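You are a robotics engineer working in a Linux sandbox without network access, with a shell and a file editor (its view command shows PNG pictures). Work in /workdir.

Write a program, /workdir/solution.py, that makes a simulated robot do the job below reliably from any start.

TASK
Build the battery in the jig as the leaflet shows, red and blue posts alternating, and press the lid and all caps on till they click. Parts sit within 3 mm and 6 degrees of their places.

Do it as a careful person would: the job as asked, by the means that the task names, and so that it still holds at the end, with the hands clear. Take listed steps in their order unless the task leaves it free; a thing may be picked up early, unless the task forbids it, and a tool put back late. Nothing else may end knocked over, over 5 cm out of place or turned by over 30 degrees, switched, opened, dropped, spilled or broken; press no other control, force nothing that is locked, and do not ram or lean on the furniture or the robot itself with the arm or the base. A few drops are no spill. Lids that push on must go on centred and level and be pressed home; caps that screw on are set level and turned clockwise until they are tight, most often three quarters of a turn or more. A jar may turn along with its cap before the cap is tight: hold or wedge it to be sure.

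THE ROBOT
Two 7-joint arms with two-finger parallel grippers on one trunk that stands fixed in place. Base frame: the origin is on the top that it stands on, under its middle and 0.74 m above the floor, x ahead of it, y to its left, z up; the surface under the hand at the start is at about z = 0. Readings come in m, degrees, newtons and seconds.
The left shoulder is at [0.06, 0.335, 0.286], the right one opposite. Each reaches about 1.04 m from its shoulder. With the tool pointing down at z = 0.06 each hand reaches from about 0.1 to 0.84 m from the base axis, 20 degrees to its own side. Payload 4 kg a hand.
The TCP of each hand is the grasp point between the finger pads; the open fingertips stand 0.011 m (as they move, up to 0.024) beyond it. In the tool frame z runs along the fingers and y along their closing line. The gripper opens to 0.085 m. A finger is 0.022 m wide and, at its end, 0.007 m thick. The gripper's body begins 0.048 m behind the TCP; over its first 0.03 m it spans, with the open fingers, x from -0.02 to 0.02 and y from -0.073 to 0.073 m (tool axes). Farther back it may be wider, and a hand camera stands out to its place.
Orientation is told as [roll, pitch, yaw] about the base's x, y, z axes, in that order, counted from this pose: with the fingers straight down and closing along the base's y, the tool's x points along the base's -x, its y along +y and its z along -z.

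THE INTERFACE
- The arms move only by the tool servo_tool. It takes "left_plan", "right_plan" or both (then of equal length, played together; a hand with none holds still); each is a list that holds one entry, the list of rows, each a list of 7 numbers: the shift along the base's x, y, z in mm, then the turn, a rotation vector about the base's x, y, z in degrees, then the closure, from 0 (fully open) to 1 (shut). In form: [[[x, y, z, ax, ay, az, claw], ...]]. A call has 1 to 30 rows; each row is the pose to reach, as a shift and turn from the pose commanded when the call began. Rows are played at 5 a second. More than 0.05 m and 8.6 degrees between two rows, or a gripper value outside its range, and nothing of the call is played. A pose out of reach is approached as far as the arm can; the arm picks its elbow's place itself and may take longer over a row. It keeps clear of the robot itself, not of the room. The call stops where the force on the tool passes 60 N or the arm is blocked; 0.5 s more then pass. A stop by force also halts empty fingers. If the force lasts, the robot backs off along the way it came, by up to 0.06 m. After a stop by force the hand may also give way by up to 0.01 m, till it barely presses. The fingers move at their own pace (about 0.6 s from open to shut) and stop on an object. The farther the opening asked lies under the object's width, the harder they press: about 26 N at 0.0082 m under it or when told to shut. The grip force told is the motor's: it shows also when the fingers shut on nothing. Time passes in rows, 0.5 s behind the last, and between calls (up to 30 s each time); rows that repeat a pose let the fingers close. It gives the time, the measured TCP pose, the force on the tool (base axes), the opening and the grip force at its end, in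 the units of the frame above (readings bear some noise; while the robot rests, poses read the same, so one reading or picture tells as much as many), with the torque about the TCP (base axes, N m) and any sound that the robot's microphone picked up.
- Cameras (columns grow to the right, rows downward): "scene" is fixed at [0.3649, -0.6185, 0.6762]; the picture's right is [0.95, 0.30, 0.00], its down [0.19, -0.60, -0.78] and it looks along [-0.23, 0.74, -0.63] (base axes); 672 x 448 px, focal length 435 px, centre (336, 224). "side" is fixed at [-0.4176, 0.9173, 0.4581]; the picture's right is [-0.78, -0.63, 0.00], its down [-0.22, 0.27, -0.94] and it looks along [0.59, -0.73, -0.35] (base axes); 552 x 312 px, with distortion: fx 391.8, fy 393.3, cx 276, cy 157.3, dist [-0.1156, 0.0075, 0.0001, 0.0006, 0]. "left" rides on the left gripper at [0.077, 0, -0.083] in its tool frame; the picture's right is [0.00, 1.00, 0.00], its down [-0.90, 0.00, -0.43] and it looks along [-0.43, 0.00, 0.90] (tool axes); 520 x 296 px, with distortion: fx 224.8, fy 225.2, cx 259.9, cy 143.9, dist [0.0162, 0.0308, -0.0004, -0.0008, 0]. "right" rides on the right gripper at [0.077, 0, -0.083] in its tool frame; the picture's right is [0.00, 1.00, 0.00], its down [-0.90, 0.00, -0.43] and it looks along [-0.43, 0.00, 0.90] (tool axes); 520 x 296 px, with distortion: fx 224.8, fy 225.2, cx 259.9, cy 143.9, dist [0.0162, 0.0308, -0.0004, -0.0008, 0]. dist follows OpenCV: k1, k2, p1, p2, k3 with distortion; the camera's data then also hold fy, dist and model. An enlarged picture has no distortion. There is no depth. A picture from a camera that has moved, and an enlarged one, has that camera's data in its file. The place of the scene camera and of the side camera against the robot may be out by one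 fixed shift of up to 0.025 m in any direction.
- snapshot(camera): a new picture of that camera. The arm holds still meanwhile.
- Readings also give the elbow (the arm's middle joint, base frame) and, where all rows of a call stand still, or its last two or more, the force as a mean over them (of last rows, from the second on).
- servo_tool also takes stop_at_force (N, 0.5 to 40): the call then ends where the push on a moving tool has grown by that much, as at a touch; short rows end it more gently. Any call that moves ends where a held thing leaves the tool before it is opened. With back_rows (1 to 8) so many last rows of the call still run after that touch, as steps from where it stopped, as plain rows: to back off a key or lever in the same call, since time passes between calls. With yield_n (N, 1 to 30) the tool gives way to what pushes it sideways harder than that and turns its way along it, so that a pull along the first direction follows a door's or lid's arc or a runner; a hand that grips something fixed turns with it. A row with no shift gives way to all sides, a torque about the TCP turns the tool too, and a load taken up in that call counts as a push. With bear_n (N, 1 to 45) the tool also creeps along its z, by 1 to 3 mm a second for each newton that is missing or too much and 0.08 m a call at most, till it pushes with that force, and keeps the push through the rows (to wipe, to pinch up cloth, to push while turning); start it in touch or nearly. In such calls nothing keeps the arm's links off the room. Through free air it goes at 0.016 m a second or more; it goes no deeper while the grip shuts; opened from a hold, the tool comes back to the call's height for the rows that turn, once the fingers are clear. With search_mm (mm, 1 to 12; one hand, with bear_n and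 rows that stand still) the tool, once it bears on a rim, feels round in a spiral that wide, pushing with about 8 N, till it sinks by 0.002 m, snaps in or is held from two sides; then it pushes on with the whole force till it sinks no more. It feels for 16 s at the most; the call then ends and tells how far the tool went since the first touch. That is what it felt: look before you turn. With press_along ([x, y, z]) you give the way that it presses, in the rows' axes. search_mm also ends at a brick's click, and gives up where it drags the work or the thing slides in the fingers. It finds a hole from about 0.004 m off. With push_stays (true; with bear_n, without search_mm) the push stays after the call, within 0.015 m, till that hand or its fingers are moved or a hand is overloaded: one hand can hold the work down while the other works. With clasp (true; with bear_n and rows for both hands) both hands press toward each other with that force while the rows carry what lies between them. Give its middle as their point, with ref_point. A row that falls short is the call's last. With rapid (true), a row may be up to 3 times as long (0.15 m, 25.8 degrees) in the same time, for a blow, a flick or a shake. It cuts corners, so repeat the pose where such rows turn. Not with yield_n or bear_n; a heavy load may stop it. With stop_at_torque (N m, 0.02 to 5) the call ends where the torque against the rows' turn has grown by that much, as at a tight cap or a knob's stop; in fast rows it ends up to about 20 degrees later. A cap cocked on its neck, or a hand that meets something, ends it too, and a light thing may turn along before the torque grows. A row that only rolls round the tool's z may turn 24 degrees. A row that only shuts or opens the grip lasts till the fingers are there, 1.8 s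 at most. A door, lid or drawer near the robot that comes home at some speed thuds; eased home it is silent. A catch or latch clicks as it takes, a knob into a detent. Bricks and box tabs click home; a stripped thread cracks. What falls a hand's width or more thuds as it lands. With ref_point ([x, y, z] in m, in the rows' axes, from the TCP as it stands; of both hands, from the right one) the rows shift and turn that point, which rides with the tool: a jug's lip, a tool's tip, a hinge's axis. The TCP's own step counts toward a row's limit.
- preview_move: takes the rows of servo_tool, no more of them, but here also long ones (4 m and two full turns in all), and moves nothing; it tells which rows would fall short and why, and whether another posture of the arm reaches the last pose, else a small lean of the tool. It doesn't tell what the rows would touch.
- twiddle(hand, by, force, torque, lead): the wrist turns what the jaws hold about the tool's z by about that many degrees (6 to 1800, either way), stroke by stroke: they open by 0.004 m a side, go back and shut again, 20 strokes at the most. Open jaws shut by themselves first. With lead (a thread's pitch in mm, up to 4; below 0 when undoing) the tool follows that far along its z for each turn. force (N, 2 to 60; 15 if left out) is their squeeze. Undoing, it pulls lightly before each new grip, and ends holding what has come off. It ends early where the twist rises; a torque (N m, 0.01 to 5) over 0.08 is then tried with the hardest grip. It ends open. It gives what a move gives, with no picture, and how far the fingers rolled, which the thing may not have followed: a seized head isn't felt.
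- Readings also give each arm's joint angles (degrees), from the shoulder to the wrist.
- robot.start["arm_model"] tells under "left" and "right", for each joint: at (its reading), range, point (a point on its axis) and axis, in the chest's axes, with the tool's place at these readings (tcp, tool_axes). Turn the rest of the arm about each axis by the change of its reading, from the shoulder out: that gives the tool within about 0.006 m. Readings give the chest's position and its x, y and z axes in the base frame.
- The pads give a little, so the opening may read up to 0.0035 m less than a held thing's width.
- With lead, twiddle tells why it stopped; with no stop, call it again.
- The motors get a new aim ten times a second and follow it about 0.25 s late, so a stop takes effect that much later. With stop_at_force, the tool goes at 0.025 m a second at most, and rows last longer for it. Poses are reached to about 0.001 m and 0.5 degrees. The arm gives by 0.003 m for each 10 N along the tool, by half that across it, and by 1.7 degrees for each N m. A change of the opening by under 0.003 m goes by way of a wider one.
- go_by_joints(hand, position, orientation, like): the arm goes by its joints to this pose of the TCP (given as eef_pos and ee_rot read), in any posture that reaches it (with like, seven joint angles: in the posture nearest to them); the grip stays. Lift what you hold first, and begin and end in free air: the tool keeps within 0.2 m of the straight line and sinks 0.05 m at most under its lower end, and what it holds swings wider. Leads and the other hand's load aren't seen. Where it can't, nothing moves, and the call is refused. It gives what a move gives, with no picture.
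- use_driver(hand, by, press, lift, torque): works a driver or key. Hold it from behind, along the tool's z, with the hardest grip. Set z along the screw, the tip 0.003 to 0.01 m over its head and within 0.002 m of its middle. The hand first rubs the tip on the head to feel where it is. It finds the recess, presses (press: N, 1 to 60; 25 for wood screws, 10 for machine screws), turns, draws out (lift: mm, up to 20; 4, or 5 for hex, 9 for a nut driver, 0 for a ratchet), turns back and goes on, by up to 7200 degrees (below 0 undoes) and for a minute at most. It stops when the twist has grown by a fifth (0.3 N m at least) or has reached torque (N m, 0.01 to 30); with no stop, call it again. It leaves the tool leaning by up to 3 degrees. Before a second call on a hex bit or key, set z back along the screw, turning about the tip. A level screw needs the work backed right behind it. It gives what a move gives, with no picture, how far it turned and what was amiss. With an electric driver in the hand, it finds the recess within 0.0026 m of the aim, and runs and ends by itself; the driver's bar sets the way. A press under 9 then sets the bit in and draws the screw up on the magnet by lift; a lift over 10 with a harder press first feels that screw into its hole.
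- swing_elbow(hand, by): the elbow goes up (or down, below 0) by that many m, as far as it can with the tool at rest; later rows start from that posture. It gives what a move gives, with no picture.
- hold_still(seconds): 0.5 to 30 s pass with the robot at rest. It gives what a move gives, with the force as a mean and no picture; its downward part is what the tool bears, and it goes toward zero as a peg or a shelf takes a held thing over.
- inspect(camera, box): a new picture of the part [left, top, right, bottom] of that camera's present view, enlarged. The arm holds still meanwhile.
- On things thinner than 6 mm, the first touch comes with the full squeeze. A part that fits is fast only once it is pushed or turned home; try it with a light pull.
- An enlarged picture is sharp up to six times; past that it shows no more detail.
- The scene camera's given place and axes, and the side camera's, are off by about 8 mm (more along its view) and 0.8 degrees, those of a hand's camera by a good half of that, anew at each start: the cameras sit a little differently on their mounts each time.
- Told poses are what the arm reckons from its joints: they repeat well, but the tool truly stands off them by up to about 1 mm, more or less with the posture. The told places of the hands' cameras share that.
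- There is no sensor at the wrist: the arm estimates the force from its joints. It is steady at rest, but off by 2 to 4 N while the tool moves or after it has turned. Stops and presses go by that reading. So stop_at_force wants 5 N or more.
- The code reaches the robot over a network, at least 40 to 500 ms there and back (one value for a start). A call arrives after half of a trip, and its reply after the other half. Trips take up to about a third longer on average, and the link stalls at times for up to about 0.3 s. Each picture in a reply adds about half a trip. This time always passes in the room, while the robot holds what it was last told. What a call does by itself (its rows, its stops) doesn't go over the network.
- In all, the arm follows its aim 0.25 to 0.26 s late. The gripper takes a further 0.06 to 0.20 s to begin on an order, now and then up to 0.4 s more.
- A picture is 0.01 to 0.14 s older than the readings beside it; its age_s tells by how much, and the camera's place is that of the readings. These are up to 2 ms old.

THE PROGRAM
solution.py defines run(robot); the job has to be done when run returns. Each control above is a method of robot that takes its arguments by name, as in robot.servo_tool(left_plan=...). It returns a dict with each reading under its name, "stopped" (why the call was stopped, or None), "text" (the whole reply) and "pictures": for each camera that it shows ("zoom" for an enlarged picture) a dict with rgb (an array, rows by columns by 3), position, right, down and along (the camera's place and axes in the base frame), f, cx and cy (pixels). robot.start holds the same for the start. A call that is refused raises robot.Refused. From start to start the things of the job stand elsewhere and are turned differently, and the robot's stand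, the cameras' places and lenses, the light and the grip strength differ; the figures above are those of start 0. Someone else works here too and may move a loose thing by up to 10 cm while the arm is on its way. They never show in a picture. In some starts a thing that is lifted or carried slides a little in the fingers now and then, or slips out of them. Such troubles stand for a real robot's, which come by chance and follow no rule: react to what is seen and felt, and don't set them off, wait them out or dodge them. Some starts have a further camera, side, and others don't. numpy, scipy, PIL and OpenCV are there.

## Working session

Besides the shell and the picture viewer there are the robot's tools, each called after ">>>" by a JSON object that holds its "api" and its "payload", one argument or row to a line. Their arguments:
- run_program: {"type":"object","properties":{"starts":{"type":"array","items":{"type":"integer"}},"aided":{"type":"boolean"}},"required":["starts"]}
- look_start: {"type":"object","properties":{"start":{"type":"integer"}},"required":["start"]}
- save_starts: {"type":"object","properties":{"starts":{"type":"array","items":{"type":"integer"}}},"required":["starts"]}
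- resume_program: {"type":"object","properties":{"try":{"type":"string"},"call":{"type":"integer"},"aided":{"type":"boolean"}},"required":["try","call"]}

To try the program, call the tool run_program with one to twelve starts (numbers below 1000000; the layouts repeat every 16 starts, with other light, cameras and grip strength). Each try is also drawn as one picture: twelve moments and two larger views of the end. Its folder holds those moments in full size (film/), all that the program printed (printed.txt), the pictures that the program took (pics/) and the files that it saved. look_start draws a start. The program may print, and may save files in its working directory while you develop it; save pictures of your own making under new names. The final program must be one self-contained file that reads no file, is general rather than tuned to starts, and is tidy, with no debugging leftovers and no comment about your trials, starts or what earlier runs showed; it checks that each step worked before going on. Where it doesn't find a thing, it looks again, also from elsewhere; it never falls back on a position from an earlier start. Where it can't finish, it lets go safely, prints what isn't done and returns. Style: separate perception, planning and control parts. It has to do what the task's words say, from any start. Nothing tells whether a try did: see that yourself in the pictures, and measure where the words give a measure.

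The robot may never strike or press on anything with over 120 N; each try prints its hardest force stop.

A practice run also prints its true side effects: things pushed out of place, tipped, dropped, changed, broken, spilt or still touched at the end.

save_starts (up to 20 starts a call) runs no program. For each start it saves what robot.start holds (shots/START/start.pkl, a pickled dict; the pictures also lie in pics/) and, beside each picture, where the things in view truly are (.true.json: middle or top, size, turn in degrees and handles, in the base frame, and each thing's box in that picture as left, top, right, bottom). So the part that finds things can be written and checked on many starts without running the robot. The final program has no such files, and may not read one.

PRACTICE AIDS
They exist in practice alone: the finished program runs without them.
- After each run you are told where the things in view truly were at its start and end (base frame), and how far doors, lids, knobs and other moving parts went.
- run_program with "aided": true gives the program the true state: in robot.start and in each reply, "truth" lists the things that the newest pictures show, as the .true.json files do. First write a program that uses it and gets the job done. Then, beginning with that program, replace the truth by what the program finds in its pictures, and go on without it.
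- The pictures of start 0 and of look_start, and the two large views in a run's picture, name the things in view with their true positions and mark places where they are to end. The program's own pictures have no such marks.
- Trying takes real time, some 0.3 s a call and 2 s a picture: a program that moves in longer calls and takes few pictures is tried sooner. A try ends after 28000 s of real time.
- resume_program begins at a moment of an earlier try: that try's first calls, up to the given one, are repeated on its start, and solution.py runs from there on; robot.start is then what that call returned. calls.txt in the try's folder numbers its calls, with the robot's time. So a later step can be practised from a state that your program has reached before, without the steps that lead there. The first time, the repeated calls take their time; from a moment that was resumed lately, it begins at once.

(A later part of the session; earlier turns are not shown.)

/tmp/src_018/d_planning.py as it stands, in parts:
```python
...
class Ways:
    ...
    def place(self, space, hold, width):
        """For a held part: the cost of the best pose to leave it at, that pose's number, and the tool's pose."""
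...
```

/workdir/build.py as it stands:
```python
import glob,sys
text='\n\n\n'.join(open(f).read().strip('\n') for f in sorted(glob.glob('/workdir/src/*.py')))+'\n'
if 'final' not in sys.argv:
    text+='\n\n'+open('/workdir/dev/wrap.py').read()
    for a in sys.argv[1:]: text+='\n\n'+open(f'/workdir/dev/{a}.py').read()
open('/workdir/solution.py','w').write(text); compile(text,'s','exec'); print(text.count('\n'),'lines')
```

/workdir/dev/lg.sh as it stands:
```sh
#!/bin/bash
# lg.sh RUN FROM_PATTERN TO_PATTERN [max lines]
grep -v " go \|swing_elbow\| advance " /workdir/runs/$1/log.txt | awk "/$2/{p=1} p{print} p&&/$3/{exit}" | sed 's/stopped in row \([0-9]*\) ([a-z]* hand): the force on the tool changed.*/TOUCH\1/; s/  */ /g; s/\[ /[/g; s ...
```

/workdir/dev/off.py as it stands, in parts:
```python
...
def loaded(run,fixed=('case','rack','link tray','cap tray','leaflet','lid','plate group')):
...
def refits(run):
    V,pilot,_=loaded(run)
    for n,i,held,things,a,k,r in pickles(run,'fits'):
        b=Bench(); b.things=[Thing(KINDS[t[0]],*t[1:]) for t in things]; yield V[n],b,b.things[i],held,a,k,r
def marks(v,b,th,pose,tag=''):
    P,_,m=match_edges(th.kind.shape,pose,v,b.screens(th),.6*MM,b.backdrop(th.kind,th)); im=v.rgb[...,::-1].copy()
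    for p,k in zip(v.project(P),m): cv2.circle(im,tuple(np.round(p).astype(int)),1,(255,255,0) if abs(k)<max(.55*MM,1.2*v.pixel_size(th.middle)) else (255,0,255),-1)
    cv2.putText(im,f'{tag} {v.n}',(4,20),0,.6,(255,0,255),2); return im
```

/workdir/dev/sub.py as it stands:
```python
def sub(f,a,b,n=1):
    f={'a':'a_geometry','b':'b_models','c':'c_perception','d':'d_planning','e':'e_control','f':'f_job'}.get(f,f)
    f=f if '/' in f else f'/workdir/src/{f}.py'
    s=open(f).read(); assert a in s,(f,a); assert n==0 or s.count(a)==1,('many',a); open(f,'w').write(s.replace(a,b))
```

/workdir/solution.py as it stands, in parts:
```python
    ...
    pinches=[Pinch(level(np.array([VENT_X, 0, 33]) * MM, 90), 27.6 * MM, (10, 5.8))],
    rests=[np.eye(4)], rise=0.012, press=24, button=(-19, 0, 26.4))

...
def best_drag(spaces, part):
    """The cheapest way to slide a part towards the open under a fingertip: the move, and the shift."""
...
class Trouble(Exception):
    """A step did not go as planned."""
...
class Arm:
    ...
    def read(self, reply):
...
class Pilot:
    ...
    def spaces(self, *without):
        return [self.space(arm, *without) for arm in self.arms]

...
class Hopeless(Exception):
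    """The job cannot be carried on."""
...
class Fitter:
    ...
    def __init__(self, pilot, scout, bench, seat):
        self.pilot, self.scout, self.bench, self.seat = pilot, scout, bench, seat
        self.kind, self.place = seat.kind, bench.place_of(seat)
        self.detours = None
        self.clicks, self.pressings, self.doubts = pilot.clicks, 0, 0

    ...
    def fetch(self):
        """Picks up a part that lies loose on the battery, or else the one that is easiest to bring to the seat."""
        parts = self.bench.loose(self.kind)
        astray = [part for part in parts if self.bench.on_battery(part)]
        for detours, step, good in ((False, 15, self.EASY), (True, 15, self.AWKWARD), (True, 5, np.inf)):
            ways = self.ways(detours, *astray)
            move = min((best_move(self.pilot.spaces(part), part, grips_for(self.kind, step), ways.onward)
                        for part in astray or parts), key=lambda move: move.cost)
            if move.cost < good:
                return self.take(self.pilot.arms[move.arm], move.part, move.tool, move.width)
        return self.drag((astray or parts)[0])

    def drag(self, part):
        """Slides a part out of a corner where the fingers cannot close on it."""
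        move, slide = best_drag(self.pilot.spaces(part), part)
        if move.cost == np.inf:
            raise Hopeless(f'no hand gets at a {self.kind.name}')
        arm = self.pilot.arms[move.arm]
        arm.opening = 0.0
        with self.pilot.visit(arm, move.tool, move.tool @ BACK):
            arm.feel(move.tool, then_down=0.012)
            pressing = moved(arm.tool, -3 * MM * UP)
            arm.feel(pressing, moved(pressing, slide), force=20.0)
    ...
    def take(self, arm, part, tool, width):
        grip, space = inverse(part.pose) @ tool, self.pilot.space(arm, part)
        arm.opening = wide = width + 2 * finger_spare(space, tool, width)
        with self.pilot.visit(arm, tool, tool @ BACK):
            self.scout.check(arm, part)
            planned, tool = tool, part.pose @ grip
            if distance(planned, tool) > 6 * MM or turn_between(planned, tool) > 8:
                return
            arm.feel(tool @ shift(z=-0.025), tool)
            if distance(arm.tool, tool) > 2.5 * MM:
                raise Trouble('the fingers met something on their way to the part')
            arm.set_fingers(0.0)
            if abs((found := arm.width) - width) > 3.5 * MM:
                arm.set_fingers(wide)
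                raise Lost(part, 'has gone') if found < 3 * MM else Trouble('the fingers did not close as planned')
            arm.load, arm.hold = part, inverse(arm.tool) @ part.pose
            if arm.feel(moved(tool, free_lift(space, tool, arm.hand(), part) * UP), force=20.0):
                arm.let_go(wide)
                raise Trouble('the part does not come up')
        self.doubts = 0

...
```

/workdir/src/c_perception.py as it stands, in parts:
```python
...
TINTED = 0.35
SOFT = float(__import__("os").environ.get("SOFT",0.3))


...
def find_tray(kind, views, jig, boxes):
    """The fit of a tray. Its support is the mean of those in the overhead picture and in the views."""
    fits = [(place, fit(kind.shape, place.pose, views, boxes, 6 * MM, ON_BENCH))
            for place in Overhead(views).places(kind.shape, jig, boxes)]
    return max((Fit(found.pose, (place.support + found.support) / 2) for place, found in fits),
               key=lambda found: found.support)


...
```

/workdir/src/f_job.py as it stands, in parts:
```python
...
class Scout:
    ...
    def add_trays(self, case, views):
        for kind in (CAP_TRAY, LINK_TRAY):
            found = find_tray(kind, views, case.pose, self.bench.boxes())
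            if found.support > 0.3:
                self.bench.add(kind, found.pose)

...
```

```bash
cd /workdir && cat > /tmp/e.py <<'E'
exec(open('dev/sub.py').read())
sub('c','+ SOFT)','+ 0.08)')
sub('c','\nSOFT = float(__import__("os").environ.get("SOFT",0.3))','')
sub('c','Its support is the mean of those in the overhead picture and in the views.','Its support is a blend of those in the overhead picture and in the views.')
sub('c','(place.support + found.support) / 2','(3 * place.support + found.support) / 4')
sub('f','if found.support > 0.3:','if found.support > 0.25:')
sub('b','press=24','press=27')
sub('f','''            if move.cost < good:
                return self.take(self.pilot.arms[move.arm], move.part, move.tool, move.width)
        return self.drag((astray or parts)[0])

    def drag(self, part):
        """Slides a part out of a corner where the fingers cannot close on it."""
        move, slide = best_drag(self.pilot.spaces(part), part)
        if move.cost == np.inf:
            raise Hopeless(f'no hand gets at a {self.kind.name}')
''','''            if move.cost < good:
                self.fumbles += 1
                if self.fumbles % 5 == 0:
                    self.drag(move.part)
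                return self.take(self.pilot.arms[move.arm], move.part, move.tool, move.width)
        self.drag((astray or parts)[0])
        raise Hopeless(f'no hand gets at a {self.kind.name}')

    def drag(self, part):
        """Slides a part out of a corner where the fingers cannot close on it, if there is a way."""
        move, slide = best_drag(self.pilot.spaces(part), part)
        if move.cost == np.inf:
            return
''')
sub('f','''                raise Trouble('the part does not come up')
        self.doubts = 0''','''                raise Trouble('the part does not come up')
        self.fumbles = self.doubts = 0''')
sub('f','self.clicks, self.pressings, self.doubts = pilot.clicks, 0, 0','self.clicks, self.pressings, self.fumbles, self.doubts = pilot.clicks, 0, 0, 0')
E
python3 /tmp/e.py; python3 build.py; python3 -c "import ast;ast.parse(open('/workdir/solution.py').read())"; df -h /workdir | tail -1
```

```text
2203 lines
/dev/vda        252G  4.4G   77G   6% /
```

>>> {"api": "run_program", "payload": {
  "starts": [37,24,35,36,38,39,41,44]
}}

```text
start 37: the program ran to its end; ended at 1533 s after 609 calls; force stops 0; side effects: none; picture: runs/025_start37/film.png
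truly, at the start (base frame, m): plate group middle [0.17, 0.31, 0.05], turned -90.0 degrees; plate group middle [0.17, 0.262, 0.05], turned -90.0 degrees; plate group middle [0.17, 0.214, 0.05], turned -90.0 degrees; plate group middle [0.17, 0.166, 0.05], turned -90.0 degrees; plate group middle [0.17, 0.118, 0.05], turned -90.0 degrees; plate group middle [0.17, 0.07, 0.05], turned -90.0 degrees; cell link middle [0.272, -0.439, 0.005], turned 88.0 degrees; cell link middle [0.064, -0.154, 0.005], turned -82.0 degrees; cell link middle [0.037, -0.587, 0.005], turned -106.0 degrees; cell link middle [0.216, -0.47, 0.005], turned -54.0 degrees; cell link middle [0.225, -0.353, 0.005], turned 59.0 degrees; battery lid middle [0.408, -0.42, 0.02], turned 88.0 degrees; vent cap middle [0.072, -0.019, 0.011], turned 26.0 degrees; vent cap middle [0.329, -0.192, 0.011], turned -107.0 degrees; vent cap middle [0.335, -0.148, 0.011], turned -19.0 degrees; vent cap middle [0.389, -0.277, 0.011], turned 56.0 degrees
truly, at the end (base frame, m): plate group middle [0.2, -0.162, 0.055], turned 89.0 degrees; plate group middle [0.2, -0.113, 0.055], turned 89.0 degrees; plate group middle [0.2, -0.063, 0.055], turned 89.0 degrees; plate group middle [0.199, -0.137, 0.055], turned -90.0 degrees; plate group middle [0.2, -0.088, 0.055], turned -90.0 degrees; plate group middle [0.2, -0.04, 0.055], turned -90.0 degrees; cell link middle [0.222, -0.149, 0.091], turned 89.0 degrees; cell link middle [0.223, -0.101, 0.091], turned -90.0 degrees; cell link middle [0.178, -0.075, 0.091], turned 91.0 degrees; cell link middle [0.178, -0.124, 0.091], turned 90.0 degrees; cell link middle [0.223, -0.052, 0.091], turned 90.0 degrees; battery lid middle [0.2, -0.1, 0.097], turned -90.0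 degrees; vent cap middle [0.072, -0.019, 0.011], turned 26.0 degrees; vent cap middle [0.206, -0.088, 0.118], turned -107.0 degrees; vent cap middle [0.206, -0.064, 0.118], turned 15.0 degrees; vent cap middle [0.206, -0.039, 0.118], turned 117.0 degrees
plate group in cell 5: a plate group has slipped out of the fingers
plate group in cell 6: a plate group has slipped out of the fingers
cell link 4-5: a cell link has slipped out of the fingers
cell link 4-5: a cell link has slipped out of the fingers
vent cap of cell 6: the right arm cannot reach that far
vent cap of cell 6: the right arm cannot reach that far
vent cap of cell 6: the right arm cannot reach that far
vent cap of cell 6: the right arm cannot reach that far
vent cap of cell 6: the right arm cannot reach that far
vent cap of cell 6: the right arm cannot reach that far
vent cap of cell 6: the right arm cannot reach that far
vent cap of cell 6: the right arm cannot reach that far
vent cap of cell 6: the right arm cannot reach that far
vent cap of cell 6: the right arm cannot reach that far
vent cap of cell 6: the right arm cannot reach that far
vent cap of cell 6: the right arm cannot reach that far
vent cap of cell 6: the right arm cannot reach that far
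vent cap of cell 6: the right arm cannot reach that far
vent cap of cell 6: the right arm cannot reach that far
vent cap of cell 6: the right arm cannot reach that far
vent cap of cell 6: the right arm cannot reach that far
vent cap of cell 6: the right arm cannot reach that far
vent cap of cell 6: the right arm cannot reach that far
vent cap of cell 6: the right arm cannot reach that far
vent cap of cell 6: the right arm cannot reach that far
vent cap of cell 6: the right arm cannot reach that far
vent cap of cell 6: the right arm cannot reach that far
vent cap of cell 6: the right arm cannot reach that far
vent cap of cell 6: the right arm cannot reach that far
vent cap of cell 6: the right arm cannot reach that far
vent cap of cell 6: the right arm cannot reach that far
vent cap of cell 6: the right arm cannot reach that far
vent cap of cell 6: the right arm cannot reach that far
vent cap of cell 6: the right arm cannot reach that far
Stopped: the vent cap of cell 6 does not go in.
Not done: vent cap of cell 6, red terminal cap, blue terminal cap.

start 24: the program ran to its end; ended at 1601 s after 798 calls; force stops 0; side effects: none; picture: runs/025_start24/film.png
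truly, at the start (base frame, m): plate group middle [0.17, 0.61, 0.05], turned -90.0 degrees; plate group middle [0.17, 0.562, 0.05], turned -90.0 degrees; plate group middle [0.17, 0.514, 0.05], turned -90.0 degrees; plate group middle [0.17, 0.466, 0.05], turned -90.0 degrees; plate group middle [0.17, 0.418, 0.05], turned -90.0 degrees; plate group middle [0.17, 0.37, 0.05], turned -90.0 degrees; cell link middle [0.023, -0.202, 0.005], turned -153.0 degrees; cell link middle [0.307, 0.201, 0.005], turned -87.0 degrees; cell link middle [0.004, -0.148, 0.005], turned -37.0 degrees; cell link middle [0.154, -0.254, 0.008], turned -80.0 degrees; cell link middle [0.353, -0.059, 0.005], turned 155.0 degrees; battery lid middle [0.375, -0.213, 0.02], turned 10.0 degrees; vent cap middle [0.263, 0.033, 0.017], turned -71.0 degrees; vent cap middle [0.057, 0.193, 0.011], turned -100.0 degrees; vent cap middle [0.224, -0.066, 0.011], turned 27.0 degrees; vent cap middle [0.004, 0.115, 0.011], turned 113.0 degrees
truly, at the end (base frame, m): plate group middle [0.2, 0.261, 0.055], turned -90.0 degrees; plate group middle [0.2, 0.212, 0.055], turned -90.0 degrees; plate group middle [0.201, 0.163, 0.055], turned -90.0 degrees; plate group middle [0.2, 0.237, 0.055], turned 90.0 degrees; plate group middle [0.2, 0.188, 0.055], turned 90.0 degrees; plate group middle [0.201, 0.139, 0.055], turned 90.0 degrees; cell link middle [0.178, 0.176, 0.091], turned -90.0 degrees; cell link middle [0.179, 0.225, 0.091], turned 90.0 degrees; cell link middle [0.223, 0.249, 0.091], turned -90.0 degrees; battery lid middle [0.2, 0.201, 0.097], turned -90.0 degrees; vent cap middle [0.206, 0.188, 0.118], turned -56.0 degrees; vent cap middle [0.206, 0.237, 0.118], turned -144.0 degrees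; vent cap middle [0.206, 0.164, 0.118], turned 79.0 degrees; vent cap middle [0.206, 0.213, 0.118], turned 92.0 degrees; vent cap middle [0.206, 0.139, 0.118], turned 47.0 degrees; vent cap middle [0.206, 0.262, 0.118], turned -164.0 degrees
blue terminal cap: a blue terminal cap is not where it was
Stopped: no blue terminal cap is to be seen.
Not done: blue terminal cap.

start 35: the program ran to its end; ended at 1153 s after 540 calls; force stops 0; side effects: none; picture: runs/025_start35/film.png
truly, at the start (base frame, m): plate group middle [0.17, 0.31, 0.05], turned -90.0 degrees; plate group middle [0.17, 0.262, 0.05], turned -90.0 degrees; plate group middle [0.17, 0.214, 0.05], turned -90.0 degrees; plate group middle [0.17, 0.166, 0.05], turned -90.0 degrees; plate group middle [0.17, 0.118, 0.05], turned -90.0 degrees; plate group middle [0.17, 0.07, 0.05], turned -90.0 degrees; cell link middle [0.016, -0.223, 0.005], turned 172.0 degrees; cell link middle [0.154, 0.031, 0.005], turned 1.0 degrees; cell link middle [0.255, -0.581, 0.005], turned -89.0 degrees; cell link middle [0.289, 0.054, 0.005], turned 147.0 degrees; cell link middle [0.101, -0.086, 0.005], turned 72.0 degrees; battery lid middle [0.371, -0.459, 0.02], turned -177.0 degrees; vent cap middle [0.179, -0.304, 0.017], turned -3.0 degrees; vent cap middle [0.086, -0.193, 0.011], turned -81.0 degrees; vent cap middle [0.019, -0.566, 0.011], turned -28.0 degrees; vent cap middle [0.09, -0.152, 0.011], turned -127.0 degrees
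truly, at the end (base frame, m): plate group middle [0.2, -0.161, 0.055], turned 89.0 degrees; plate group middle [0.2, -0.113, 0.055], turned 90.0 degrees; plate group middle [0.199, -0.064, 0.055], turned 90.0 degrees; plate group middle [0.2, -0.137, 0.055], turned -90.0 degrees; plate group middle [0.2, -0.088, 0.055], turned -90.0 degrees; plate group middle [0.2, -0.038, 0.055], turned -90.0 degrees; cell link middle [0.222, -0.1, 0.091], turned 90.0 degrees; cell link middle [0.222, -0.051, 0.091], turned 90.0 degrees; cell link middle [0.178, -0.125, 0.091], turned 91.0 degrees; battery lid middle [0.2, -0.101, 0.097], turned -90.0 degrees; vent cap middle [0.206, -0.088, 0.118], turned 32.0 degrees; vent cap middle [0.206, -0.064, 0.118], turned 8.0 degrees; vent cap middle [0.206, -0.113, 0.118], turned 130.0 degrees; vent cap middle [0.206, -0.162, 0.118], turned 80.0 degrees; vent cap middle [0.206, -0.137, 0.118], turned 178.0 degrees; vent cap middle [0.206, -0.039, 0.118], turned -167.0 degrees
cell link 5-6: the right arm finds no way
vent cap of cell 6: the right arm finds no way
vent cap of cell 6: a vent cap is not where it was
red terminal cap: the fingers met something on their way to the part
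The battery is built.

start 36: the program ran to its end; ended at 1818 s after 869 calls; force stops 0; side effects: none; picture: runs/025_start36/film.png
truly, at the start (base frame, m): plate group middle [0.17, 0.61, 0.05], turned -90.0 degrees; plate group middle [0.17, 0.562, 0.05], turned -90.0 degrees; plate group middle [0.17, 0.514, 0.05], turned -90.0 degrees; plate group middle [0.17, 0.466, 0.05], turned -90.0 degrees; plate group middle [0.17, 0.418, 0.05], turned -90.0 degrees; plate group middle [0.17, 0.37, 0.05], turned -90.0 degrees; cell link middle [0.306, 0.303, 0.005], turned 109.0 degrees; cell link middle [0.008, 0.177, 0.005], turned 62.0 degrees; cell link middle [0.343, 0.15, 0.005], turned 76.0 degrees; cell link middle [0.289, -0.125, 0.005], turned -169.0 degrees; cell link middle [0.354, -0.006, 0.005], turned -161.0 degrees; battery lid middle [0.395, -0.127, 0.02], turned 93.0 degrees; vent cap middle [0.144, 0.099, 0.019], turned -171.0 degrees; vent cap middle [0.223, 0.027, 0.017], turned 159.0 degrees; vent cap middle [0.286, -0.173, 0.011], turned 119.0 degrees; vent cap middle [0.06, 0.213, 0.011], turned 159.0 degrees
truly, at the end (base frame, m): plate group middle [0.199, 0.262, 0.055], turned -90.0 degrees; plate group middle [0.199, 0.213, 0.055], turned -90.0 degrees; plate group middle [0.2, 0.189, 0.055], turned 90.0 degrees; plate group middle [0.199, 0.139, 0.055], turned 90.0 degrees; cell link middle [0.177, 0.176, 0.091], turned 89.0 degrees; cell link middle [0.222, 0.201, 0.091], turned 90.0 degrees; cell link middle [0.222, 0.25, 0.091], turned 91.0 degrees; cell link middle [0.177, 0.226, 0.091], turned 90.0 degrees; cell link middle [0.222, 0.152, 0.091], turned -90.0 degrees; battery lid middle [0.2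, 0.201, 0.097], turned -90.0 degrees; vent cap middle [0.206, 0.188, 0.118], turned -171.0 degrees; vent cap middle [0.206, 0.237, 0.118], turned 170.0 degrees; vent cap middle [0.206, 0.164, 0.118], turned -171.0 degrees; vent cap middle [0.206, 0.213, 0.118], turned 36.0 degrees; vent cap middle [0.206, 0.262, 0.118], turned 168.0 degrees; vent cap middle [0.206, 0.139, 0.118], turned -62.0 degrees
plate group in cell 2: a plate group has slipped out of the fingers
plate group in cell 6: a plate group has slipped out of the fingers
plate group in cell 6: a plate group has slipped out of the fingers
lid: a lid has slipped out of the fingers
red terminal cap: a red terminal cap has slipped out of the fingers
blue terminal cap: a blue terminal cap is not where it was
Stopped: no blue terminal cap is to be seen.
Not done: blue terminal cap.

start 38: the program ran to its end; ended at 987 s after 495 calls; force stops 0; side effects: none; picture: runs/025_start38/film.png
truly, at the start (base frame, m): plate group middle [0.17, 0.21, 0.05], turned -90.0 degrees; plate group middle [0.17, 0.162, 0.05], turned -90.0 degrees; plate group middle [0.17, 0.114, 0.05], turned -90.0 degrees; plate group middle [0.17, 0.066, 0.05], turned -90.0 degrees; plate group middle [0.17, 0.018, 0.05], turned -90.0 degrees; plate group middle [0.17, -0.03, 0.05], turned -90.0 degrees; cell link middle [0.32, -0.31, 0.005], turned 168.0 degrees; cell link middle [0.164, -0.426, 0.005], turned 155.0 degrees; cell link middle [0.074, -0.141, 0.005], turned -59.0 degrees; cell link middle [0.317, -0.2, 0.005], turned -122.0 degrees; cell link middle [0.042, -0.246, 0.005], turned -94.0 degrees; battery lid middle [0.334, -0.56, 0.02], turned -68.0 degrees; vent cap middle [0.026, -0.171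, 0.011], turned 165.0 degrees; vent cap middle [0.203, -0.631, 0.011], turned 95.0 degrees; vent cap middle [0.139, -0.684, 0.011], turned -153.0 degrees; vent cap middle [0.027, -0.627, 0.011], turned 14.0 degrees
truly, at the end (base frame, m): plate group middle [0.2, -0.262, 0.055], turned 90.0 degrees; plate group middle [0.2, -0.213, 0.055], turned 90.0 degrees; plate group middle [0.201, -0.164, 0.055], turned 90.0 degrees; plate group middle [0.201, -0.237, 0.055], turned -90.0 degrees; plate group middle [0.201, -0.188, 0.055], turned -90.0 degrees; plate group middle [0.2, -0.139, 0.055], turned -90.0 degrees; cell link middle [0.222, -0.2, 0.091], turned 90.0 degrees; cell link middle [0.178, -0.225, 0.091], turned 90.0 degrees; cell link middle [0.222, -0.152, 0.091], turned -90.0 degrees; cell link middle [0.223, -0.25, 0.091], turned -90.0 degrees; cell link middle [0.178, -0.177, 0.091], turned -90.0 degrees; battery lid middle [0.2, -0.2, 0.097], turned -90.0 degrees; vent cap middle [0.206, -0.139, 0.118], turned 180.0 degrees; vent cap middle [0.206, -0.188, 0.118], turned 146.0 degrees; vent cap middle [0.206, -0.164, 0.118], turned -36.0 degrees; vent cap middle [0.206, -0.213, 0.118], turned 101.0 degrees
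cell link 4-5: a cell link has slipped out of the fingers
lid: a lid has slipped out of the fingers
The battery is built.

start 39: the program ran to its end; ended at 1214 s after 606 calls; force stops 0; side effects: none; picture: runs/025_start39/film.png
truly, at the start (base frame, m): plate group middle [0.17, 0.21, 0.05], turned -90.0 degrees; plate group middle [0.17, 0.162, 0.05], turned -90.0 degrees; plate group middle [0.17, 0.114, 0.05], turned -90.0 degrees; plate group middle [0.17, 0.066, 0.05], turned -90.0 degrees; plate group middle [0.17, 0.018, 0.05], turned -90.0 degrees; plate group middle [0.17, -0.03, 0.05], turned -90.0 degrees; cell link middle [0.19, -0.576, 0.005], turned 109.0 degrees; cell link middle [0.116, -0.094, 0.01], turned -57.0 degrees; cell link middle [0.315, -0.281, 0.005], turned -79.0 degrees; cell link middle [0.052, -0.183, 0.005], turned -2.0 degrees; cell link middle [0.202, -0.491, 0.005], turned -90.0 degrees; battery lid middle [0.275, -0.522, 0.02], turned -88.0 degrees; vent cap middle [0.088, -0.252, 0.011], turned -155.0 degrees; vent cap middle [0.048, -0.691, 0.011], turned -89.0 degrees; vent cap middle [0.102, -0.416, 0.011], turned -148.0 degrees; vent cap middle [0.436, -0.515, 0.011], turned -85.0 degrees
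truly, at the end (base frame, m): plate group middle [0.2, -0.261, 0.055], turned 90.0 degrees; plate group middle [0.2, -0.212, 0.055], turned 90.0 degrees; plate group middle [0.2, -0.163, 0.055], turned 90.0 degrees; plate group middle [0.2, -0.237, 0.055], turned -90.0 degrees; plate group middle [0.2, -0.187, 0.055], turned -90.0 degrees; plate group middle [0.2, -0.138, 0.055], turned -90.0 degrees; cell link middle [0.178, -0.224, 0.091], turned -90.0 degrees; cell link middle [0.222, -0.199, 0.091], turned -90.0 degrees; cell link middle [0.223, -0.25, 0.091], turned -91.0 degrees; cell link middle [0.222, -0.15, 0.091], turned 90.0 degrees; cell link middle [0.178, -0.175, 0.091], turned 90.0 degrees; battery lid middle [0.2, -0.2, 0.097], turned -90.0 degrees; vent cap middle [0.206, -0.237, 0.118], turned 117.0 degrees; vent cap middle [0.206, -0.163, 0.118], turned 24.0 degrees; vent cap middle [0.206, -0.188, 0.118], turned -31.0 degrees; vent cap middle [0.206, -0.261, 0.118], turned -56.0 degrees
plate group in cell 2: a plate group has slipped out of the fingers
cell link 4-5: a cell link has slipped out of the fingers
cell link 4-5: a cell link has gone
vent cap of cell 2: a vent cap has slipped out of the fingers
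vent cap of cell 4: a vent cap has slipped out of the fingers
blue terminal cap: the fingers met something on their way to the part
The battery is built.

start 41: the program ran to its end; ended at 1045 s after 535 calls; force stops 0; side effects: none; picture: runs/025_start41/film.png
truly, at the start (base frame, m): plate group middle [0.17, 0.31, 0.05], turned -90.0 degrees; plate group middle [0.17, 0.262, 0.05], turned -90.0 degrees; plate group middle [0.17, 0.214, 0.05], turned -90.0 degrees; plate group middle [0.17, 0.166, 0.05], turned -90.0 degrees; plate group middle [0.17, 0.118, 0.05], turned -90.0 degrees; plate group middle [0.17, 0.07, 0.05], turned -90.0 degrees; cell link middle [0.144, -0.225, 0.008], turned 172.0 degrees; cell link middle [0.307, 0.057, 0.005], turned -12.0 degrees; cell link middle [0.042, -0.127, 0.005], turned -58.0 degrees; cell link middle [0.225, -0.232, 0.008], turned 178.0 degrees; cell link middle [0.32, -0.098, 0.005], turned -60.0 degrees; battery lid middle [0.348, -0.52, 0.02], turned 120.0 degrees; vent cap middle [0.281, -0.163, 0.011], turned 149.0 degrees; vent cap middle [0.024, -0.461, 0.011], turned 4.0 degrees; vent cap middle [0.347, -0.232, 0.011], turned 98.0 degrees; vent cap middle [0.139, -0.307, 0.017], turned 99.0 degrees
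truly, at the end (base frame, m): plate group middle [0.2, -0.161, 0.055], turned 90.0 degrees; plate group middle [0.2, -0.112, 0.055], turned 90.0 degrees; plate group middle [0.201, -0.064, 0.055], turned 90.0 degrees; plate group middle [0.201, -0.137, 0.055], turned -90.0 degrees; plate group middle [0.201, -0.087, 0.055], turned -90.0 degrees; plate group middle [0.201, -0.039, 0.055], turned -90.0 degrees; cell link middle [0.178, -0.124, 0.091], turned -90.0 degrees; cell link middle [0.222, -0.051, 0.091], turned -90.0 degrees; cell link middle [0.178, -0.076, 0.091], turned 89.0 degrees; cell link middle [0.223, -0.148, 0.091], turned -90.0 degrees; battery lid middle [0.2, -0.1, 0.097], turned -90.0 degrees; vent cap middle [0.206, -0.063, 0.118], turned 124.0 degrees; vent cap middle [0.206, -0.161, 0.118], turned 160.0 degrees; vent cap middle [0.206, -0.039, 0.118], turned 87.0 degrees; vent cap middle [0.206, -0.137, 0.118], turned 34.0 degrees; vent cap middle [0.206, -0.088, 0.118], turned 3.0 degrees
cell link 3-4: a cell link has slipped out of the fingers
cell link 5-6: the left arm was held up: stopped in row 1 (left hand): the held thing left the tool; the commanded pose is now the measured one
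cell link 5-6: a cell link is not where it was
blue terminal cap: a blue terminal cap is not where it was
The battery is built.

start 44: the program ran to its end; ended at 901 s after 436 calls; force stops 0; side effects: none; picture: runs/025_start44/film.png
truly, at the start (base frame, m): plate group middle [0.17, 0.21, 0.05], turned -90.0 degrees; plate group middle [0.17, 0.162, 0.05], turned -90.0 degrees; plate group middle [0.17, 0.114, 0.05], turned -90.0 degrees; plate group middle [0.17, 0.066, 0.05], turned -90.0 degrees; plate group middle [0.17, 0.018, 0.05], turned -90.0 degrees; plate group middle [0.17, -0.03, 0.05], turned -90.0 degrees; cell link middle [0.244, -0.375, 0.019], turned 46.0 degrees; cell link middle [0.198, -0.503, 0.005], turned 46.0 degrees; cell link middle [0.168, -0.32, 0.008], turned -171.0 degrees; cell link middle [-0.001, -0.573, 0.005], turned 135.0 degrees; cell link middle [0.357, -0.267, 0.005], turned 175.0 degrees; battery lid middle [0.338, -0.509, 0.02], turned -175.0 degrees; vent cap middle [0.039, -0.196, 0.011], turned 107.0 degrees; vent cap middle [0.019, -0.674, 0.011], turned 125.0 degrees; vent cap middle [0.124, -0.73, 0.011], turned -98.0 degrees; vent cap middle [0.057, -0.15, 0.011], turned -168.0 degrees
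truly, at the end (base frame, m): plate group middle [0.2, -0.261, 0.055], turned 90.0 degrees; plate group middle [0.199, -0.212, 0.055], turned 90.0 degrees; plate group middle [0.2, -0.164, 0.055], turned 90.0 degrees; plate group middle [0.199, -0.238, 0.055], turned -90.0 degrees; plate group middle [0.199, -0.188, 0.055], turned -90.0 degrees; plate group middle [0.2, -0.139, 0.055], turned -90.0 degrees; cell link middle [0.177, -0.175, 0.091], turned -90.0 degrees; cell link middle [0.177, -0.225, 0.091], turned 90.0 degrees; cell link middle [0.222, -0.25, 0.091], turned -90.0 degrees; cell link middle [0.222, -0.151, 0.091], turned -90.0 degrees; battery lid middle [0.2, -0.201, 0.097], turned -90.0 degrees; vent cap middle [0.206, -0.262, 0.118], turned 149.0 degrees; vent cap middle [0.206, -0.213, 0.118], turned -160.0 degrees; vent cap middle [0.206, -0.188, 0.118], turned 11.0 degrees; vent cap middle [0.206, -0.237, 0.118], turned 133.0 degrees; red terminal cover middle [0.17, -0.139, 0.115], turned -113.0 degrees
The battery is built.
```

```bash
cd /workdir; W=230 bash dev/lg.sh 025_start37 'DONE vent cap of cell 5' 'END' 30; echo; W=175 bash dev/lg.sh 025_start24 'DONE red' 'END' 400 | grep -v ' go ' | head -40; grep 'add blue' runs/025_start24/log.txt runs/025_start36/log.txt
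```

```text
1065s #484 fill DONE vent cap of cell 5 clicks 6 cpu 1.4
1065s #484 take right vent cap [73.7 -18.4 11.0 yaw -146.8 tilt 0.0] w 18 lean 60 in tool [-11.9 0. 23. ]
1089s #489 refit vent cap sup 1.00 [73.1 -18.1 11.2 yaw -146.8 tilt 0.1] moved [-0.7 0.3 0.2] [-0. -0.1 -0. ] 
1092s #490 reply [0.0834, 0.0019, 0.0371] F [-0.4, 0.8, 1.1] w 0.0204 right hand out of reach, approached as far as the arm can: row 11 (row 11: the arm would meet the robot's body; short by 0.005 m and 0.0 degrees)
1092s #490 TROUBLE the right arm cannot reach that far 
1094s #491 take right vent cap [73.1 -18.1 11.0 yaw -146.8 tilt 0.0] w 18 lean 60 in tool [-11.9 0. 25.5]
1104s #493 refit vent cap sup 1.00 [73.2 -17.9 11.2 yaw -146.8 tilt 0.1] moved [0.2 0.2 0.2] [-0. -0.1 -0. ] 
1107s #494 reply [0.0824, 0.0018, 0.0374] F [0.7, 0.3, -0.4] w 0.0204 right hand out of reach, approached as far as the arm can: row 10 (row 10: the arm would meet the robot's body; short by 0.006 m and 0.0 degrees)
1107s #494 TROUBLE the right arm cannot reach that far 
1108s #495 take right vent cap [73.2 -17.9 11.0 yaw -146.8 tilt 0.0] w 18 lean 60 in tool [-11.9 -0. 25.5]
1117s #497 refit vent cap sup 0.96 [73.1 -18.1 11.2 yaw -146.8 tilt 0.1] moved [-0.1 -0.2 0.2] [-0. -0. -0.] 
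1121s #498 reply [0.0826, -0.0002, 0.0373] F [-0.1, 1.1, -0.9] w 0.0204 right hand out of reach, approached as far as the arm can: row 12 (row 12: the arm would meet the robot's body; short by 0.005 m and 0.0 degrees)
1121s #498 TROUBLE the right arm cannot reach that far 
1122s #499 take right vent cap [73.1 -18.1 11.0 yaw -146.8 tilt 0.0] w 18 lean 60 in tool [-11.9 0. 25.5]
1133s #501 refit vent cap sup 0.98 [73.0 -18.1 11.2 yaw -146.8 tilt 0.1] moved [-0.1 0. 0.2] [-0. -0.1 -0. ] 
1137s #502 reply [0.0826, 0.0009, 0.0365] F [0.4, -0.1, -1.7] w 0.0204 right hand out of reach, approached as far as the arm can: row 12 (row 12: the arm would meet the robot's body; short by 0.006 m and 0.0 degrees)
1137s #502 TROUBLE the right arm cannot reach that far 
1138s #503 take right vent cap [73.0 -18.1 11.0 yaw -146.8 tilt 0.0] w 18 lean 60 in tool [-11.9 0. 25.5]
1150s #505 refit vent cap sup 0.98 [73.2 -18.0 11.2 yaw -146.8 tilt 0.1] moved [0.2 0. 0.2] [-0. -0.1 -0. ] 
1153s #506 reply [0.0825, 0.0007, 0.0375] F [1.0, -0.6, -0.2] w 0.0204 right hand out of reach, approached as far as the arm can: row 11 (row 11: the arm would meet the robot's body; short by 0.005 m and 0.0 degrees)
1153s #506 TROUBLE the right arm cannot reach that far 
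1154s #507 take right vent cap [73.2 -18.0 11.0 yaw -146.8 tilt 0.0] w 18 lean 60 in tool [-11.9 0. 25.5]
1164s #509 refit vent cap sup 0.98 [73.0 -17.8 11.2 yaw -146.8 tilt 0.1] moved [-0.2 0.2 0.2] [-0. -0.1 -0. ] 
1168s #510 reply [0.0828, 0.0014, 0.037] F [0.2, -1.3, 0.9] w 0.0204 right hand out of reach, approached as far as the arm can: row 12 (row 12: the arm would meet the robot's body; short by 0.006 m and 0.0 degrees)
1168s #510 TROUBLE the right arm cannot reach that far 
1169s #511 take right vent cap [73.0 -17.8 11.0 yaw -146.8 tilt 0.0] w 18 lean 60 in tool [-11.9 -0. 25.5]
1180s #513 refit vent cap sup 0.96 [73.0 -17.9 11.2 yaw -146.8 tilt 0.0] moved [0. -0.1 0.2] [-0. -0. -0.] 
1184s #514 reply [0.0825, 0.0013, 0.0365] F [-0.9, -0.1, -0.5] w 0.0204 right hand out of reach, approached as far as the arm can: row 12 (row 12: the arm would meet the robot's body; short by 0.006 m and 0.0 degrees)
1184s #514 TROUBLE the right arm cannot reach that far 
1186s #515 take right vent cap [73.0 -17.9 11.0 yaw -146.8 tilt 0.0] w 18 lean 60 in tool [-11.9 0. 25.5]

1122s #505 fill DONE red terminal cap clicks 8 cpu 1.2
1122s #505 take left blue terminal cap [199.2 -274.4 8.5 yaw 60.9 tilt 0.0] w 19 lean 15 in tool [0.4 0. 19.2]
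1139s #510 refit blue terminal cap sup 0.93 [199.1 -274.9 8.9 yaw 60.9 tilt 0.2] moved [-0.1 -0.4 0.4] [-0.1 0.2 -0. ] 
1143s #512 set_fingers 0.0 -> 18.8 F [0.0, -0.9, 1.0] 
1146s #513 put left seat [170.3 138.8 114.9 yaw 135.1 tilt 0.0] lean 15
1164s #518 refit held blue terminal cap sup 0.85 [170.2 137.8 150.5 yaw 135.1 tilt 1.1] moved [-0.2 -1.2 0.4] [-0. 0.7 -0. ] 
1164s #519 refit lid sup 0.99 [201.0 200.0 76.8 yaw 0.1 tilt 0.0] moved [0.8 -0.3 -0.7] [0. -0. -0.1] 
1169s #521 reply [0.1755, 0.1379, 0.1347] F [-0.1, -0.1, 1.7] w 0.0188 TOUCH7
1169s #521 lower off [-0.3 -0.2 1.9] 
1172s #522 reply [0.1757, 0.1379, 0.133] F [0.3, 0.7, -0.1] w 0.0188 heard: snap | TOUCH13
1173s #523 set_fingers 27.8 -> 28.0 F [0.1, -0.6, -2.0] 
1174s #525 refit blue terminal cap sup 0.60 NONE moved [0. 0. 0.] [-0. 0. 0.] 
1174s #525 TROUBLE a blue terminal cap is not where it was 
1200s #540 find_small blue [170. 141. 127.] views [536, 538, 540] blue terminal cap [170.9 140.3 115.7 yaw 175.3 tilt 7.3] 0.50 
1286s #596 find_small blue [171. 141. 130.] views [592, 594, 596] blue terminal cap [170.3 140.4 114.7 yaw -52.4 tilt 7.0] 0.53 
1295s #602 find_small blue [566. 610. 48.] views [598, 600, 602] blue terminal cap [562.1 605.3 49.2 yaw -172.8 tilt 140.0] 0.23 cpu 0.7
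1320s #613 find_small blue [477. -455. -0.] views [609, 611, 613] none 
1380s #658 find_small blue [171. 141. 125.] views [652, 656, 658] blue terminal cap [170.5 140.3 115.1 yaw -70.7 tilt 6.8] 0.50 
1397s #667 find_small blue [513. 571. 63.] views [660, 665, 667] none 
1404s #673 find_small blue [554. 590. 71.] views [669, 671, 673] blue terminal cap [556.6 607.5 68.7 yaw -129.1 tilt 160.4] 0.26 cpu 0.8
1475s #716 find_small blue [171. 140. 127.] views [712, 714, 716] blue terminal cap [171.4 141.3 112.5 yaw -120.9 tilt 160.9] 0.54 
1483s #722 find_small blue [546. 739. 77.] views [718, 720, 722] blue terminal cap [551.2 747.5 62.7 yaw -177.9 tilt 148.3] 0.23 cpu 1.0
1490s #728 find_small blue [555. 691. 57.] views [724, 726, 728] blue terminal cap [549.5 685.0 65.9 yaw 125.2 tilt 142.7] 0.20 cpu 0.7
1580s #788 find_small blue [171. 137. 139.] views [783, 786, 788] blue terminal cap [170.3 140.4 115.1 yaw -56.7 tilt 6.8] 0.53 
1580s #788 find_small blue [160. 204. 12.] views [] none 
1598s #797 find_small blue [511. 568. 69.] views [790, 795, 797] blue terminal cap [515.8 573.4 73.5 yaw 112.6 tilt 112.0] 0.14 
1601s #798 END cpu 189
runs/025_start24/log.txt:171s #118 add blue terminal cap [199.2 -274.4 8.5 yaw 60.9 tilt 0.0] 
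runs/025_start36/log.txt:182s #118 add blue terminal cap [22.1 -266.1 8.5 yaw 39.8 tilt 0.0] 
```

```bash
cd /workdir && W=175 bash dev/lg.sh 025_start36 'DONE red' 'END' 400 | grep -v ' go ' | head -30; ls runs/025_start36/film runs/025_start36; grep -B6 -A3 'finds no way' runs/025_start35/log.txt | cut -c1-180
```

```text
1385s #601 fill DONE red terminal cap clicks 8 cpu 10.2
1385s #601 take left blue terminal cap [22.1 -266.1 8.5 yaw 39.8 tilt 0.0] w 19 lean 15 in tool [-8.4 0. 21.7]
1405s #607 refit blue terminal cap sup 0.12 NONE moved [0. 0. 0.] [-0. 0. -0.] 
1405s #607 TROUBLE a blue terminal cap is not where it was 
1428s #620 find_small blue [-57. -245. 12.] views [615, 617, 620] blue terminal cap [-56.5 -237.0 54.5 yaw 95.9 tilt 162.3] 0.10 
1438s #626 find_small blue [-79. -351. 12.] views [622, 624, 626] none 
1508s #676 find_small blue [100. -620. 31.] views [672, 674, 676] none 
1517s #682 find_small blue [176. -478. 12.] views [678, 680, 682] none 
1526s #688 find_small blue [286. -450. 12.] views [684, 686, 688] none 
1580s #730 find_small blue [507. 746. 12.] views [726, 728, 730] blue terminal cap [514.1 748.4 6.1 yaw -160.5 tilt 56.5] 0.11 
1610s #741 find_small blue [84. -530. 12.] views [734, 736, 741] none 
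1618s #747 find_small blue [101. -532. 12.] views [743, 745, 747] none 
1687s #785 find_small blue [548. 745. 63.] views [781, 783, 785] blue terminal cap [549.0 746.2 62.3 yaw -178.2 tilt 30.3] 0.20 cpu 0.9
1697s #791 find_small blue [585. 590. 12.] views [787, 789, 791] none 
1724s #802 find_small blue [118. -488. 12.] views [795, 800, 802] none 
1798s #855 find_small blue [-29. -456. 12.] views [851, 853, 855] none 
1806s #861 find_small blue [33. -478. 12.] views [857, 859, 861] none 
1812s #867 find_small blue [306. -452. 12.] views [863, 865, 867] none 
1818s #869 END cpu 210
runs/025_start36:
calls.txt
film
film.png
fits.pkl
log.txt
pics
printed.txt
rec.pkl
solution.py
states.pkl

runs/025_start36/film:
00_0s.png
01_38s.png
02_118s.png
03_169s.png
04_277s.png
05_450s.png
06_626s.png
07_961s.png
08_1124s.png
09_1321s.png
10_1630s.png
11_1818s.png
493s #250 set_fingers 24.9 -> 25.2 F [0.0, -0.4, 0.6] 
494s #252   refit  cell link sup 0.99 [220.9 -101.0 90.8 yaw 90.1 tilt 0.3] moved [ 0.3  0.5 -0.1] [-0.   0.3 -0.3] 
494s #252 advance cell link 3-4
494s #252 fill DONE cell link 3-4 clicks 0 cpu 0.9
494s #252 advance cell link 5-6
494s #252 take right cell link [14.3 -224.9 5.0 yaw -7.9 tilt 0.0] w 16 lean 45 in tool [-4.   0.  25.3]
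507s #253 __init__ TROUBLE the right arm finds no way 
507s #253 advance cell link 5-6
507s #253 take right cell link [153.2 30.3 5.0 yaw -179.4 tilt 0.0] w 41 lean 0 in tool [ 4.  -0.  18.7]
515s #254 go right [153.6 26.9 73.7 yaw 90.8 tilt 179.8] q [ 58  32 -23 119  22  33  -6] 
--
902s #438 set_fingers 27.1 -> 27.8 F [-0.5, 0.5, -1.2] 
903s #440   refit  vent cap sup 0.96 [206.4 -138.0 117.4 yaw -150.3 tilt 0.0] moved [ 0.2 -0.3  0.1] [-0.  0. -0.] 
903s #440 advance vent cap of cell 5
903s #440 fill DONE vent cap of cell 5 clicks 6 cpu 1.3
903s #440 advance vent cap of cell 6
903s #440 take right vent cap [90.3 -152.9 11.0 yaw 6.4 tilt 180.0] w 18 lean 65 in tool [-3.9 -0.  18.8]
903s #440 __init__ TROUBLE the right arm finds no way 
903s #440 advance vent cap of cell 6
903s #440 take left vent cap [90.3 -152.9 11.0 yaw 6.4 tilt 180.0] w 18 lean 25 in tool [-1.9  0.  19.1]
923s #442   swing_elbow right [-38.5, 21.7, 33.7, 74.2, -12.1, 87.4, -139.0]
```

```bash
cd /workdir && cat dev/sheet.py; cat > /tmp/v.py <<'E'
import sys; sys.path.insert(0,'dev')
from off import *
V,p,b=loaded('025_start36'); ims=[]
for n in (607,609,611,613,615,617,620):
    if n in V:
        im=V[n].rgb[...,::-1].copy(); cv2.putText(im,f'36: {n}',(4,20),0,.6,(255,0,255),2); ims.append(im)
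print([n for n in V if 600<n<630])
for v,b,th,held,a,k,r in refits('025_start24'):
    if v.n==525: ims.append(marks(v,b,th,th.pose,'24')); B,T=b,th
V,p,b=loaded('025_start24')
for n in (536,538,540): ims.append(marks(V[n],B,T,T.pose,'24'))
while len(ims)%3: ims.append(ims[0]*0)
cv2.imwrite('/tmp/s.png',np.vstack([np.hstack([cv2.resize(i,(520,296)) for i in ims[k:k+3]]) for k in range(0,len(ims),3)]))
E
python3 /tmp/v.py
```

```text
import sys,cv2,glob,numpy as np,os
def sheet(files,out,cols=3,w=600):
    ims=[]
    for f in files:
        im=cv2.imread(f) if isinstance(f,str) else f
        h=int(w*296/520); s=min(w/im.shape[1],h/im.shape[0]); im=cv2.resize(im,None,fx=s,fy=s,interpolation=cv2.INTER_AREA if s<1 else cv2.INTER_CUBIC)
        c=np.zeros((h+2,w+2,3),np.uint8); c[:im.shape[0],:im.shape[1]]=im[:h+2,:w+2]
        if isinstance(f,str): cv2.putText(c,os.path.basename(f)[:-4],(4,14),0,.45,(255,0,255),1)
        ims.append(c)
    while len(ims)%cols: ims.append(ims[0]*0)
    cv2.imwrite(out,np.vstack([np.hstack(ims[i:i+cols]) for i in range(0,len(ims),cols)]))
if __name__=='__main__':
    d=sys.argv[1]; a=int(sys.argv[2]); b=int(sys.argv[3]); cols=int(sys.argv[4]) if len(sys.argv)>4 else 3; w=int(sys.argv[5]) if len(sys.argv)>5 else 520
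    f=sorted([x for x in glob.glob(d+'/pics/*.png') if not os.path.basename(x).startswith('000')],key=lambda x:int(os.path.basename(x).split('_')[0]))
    print(len(f)); sheet(f[a:b],sys.argv[6] if len(sys.argv)>6 else '/workdir/dev/a.png',cols,w)
[601, 607, 609, 611, 613, 615, 617, 620, 622, 624, 626, 628]
```

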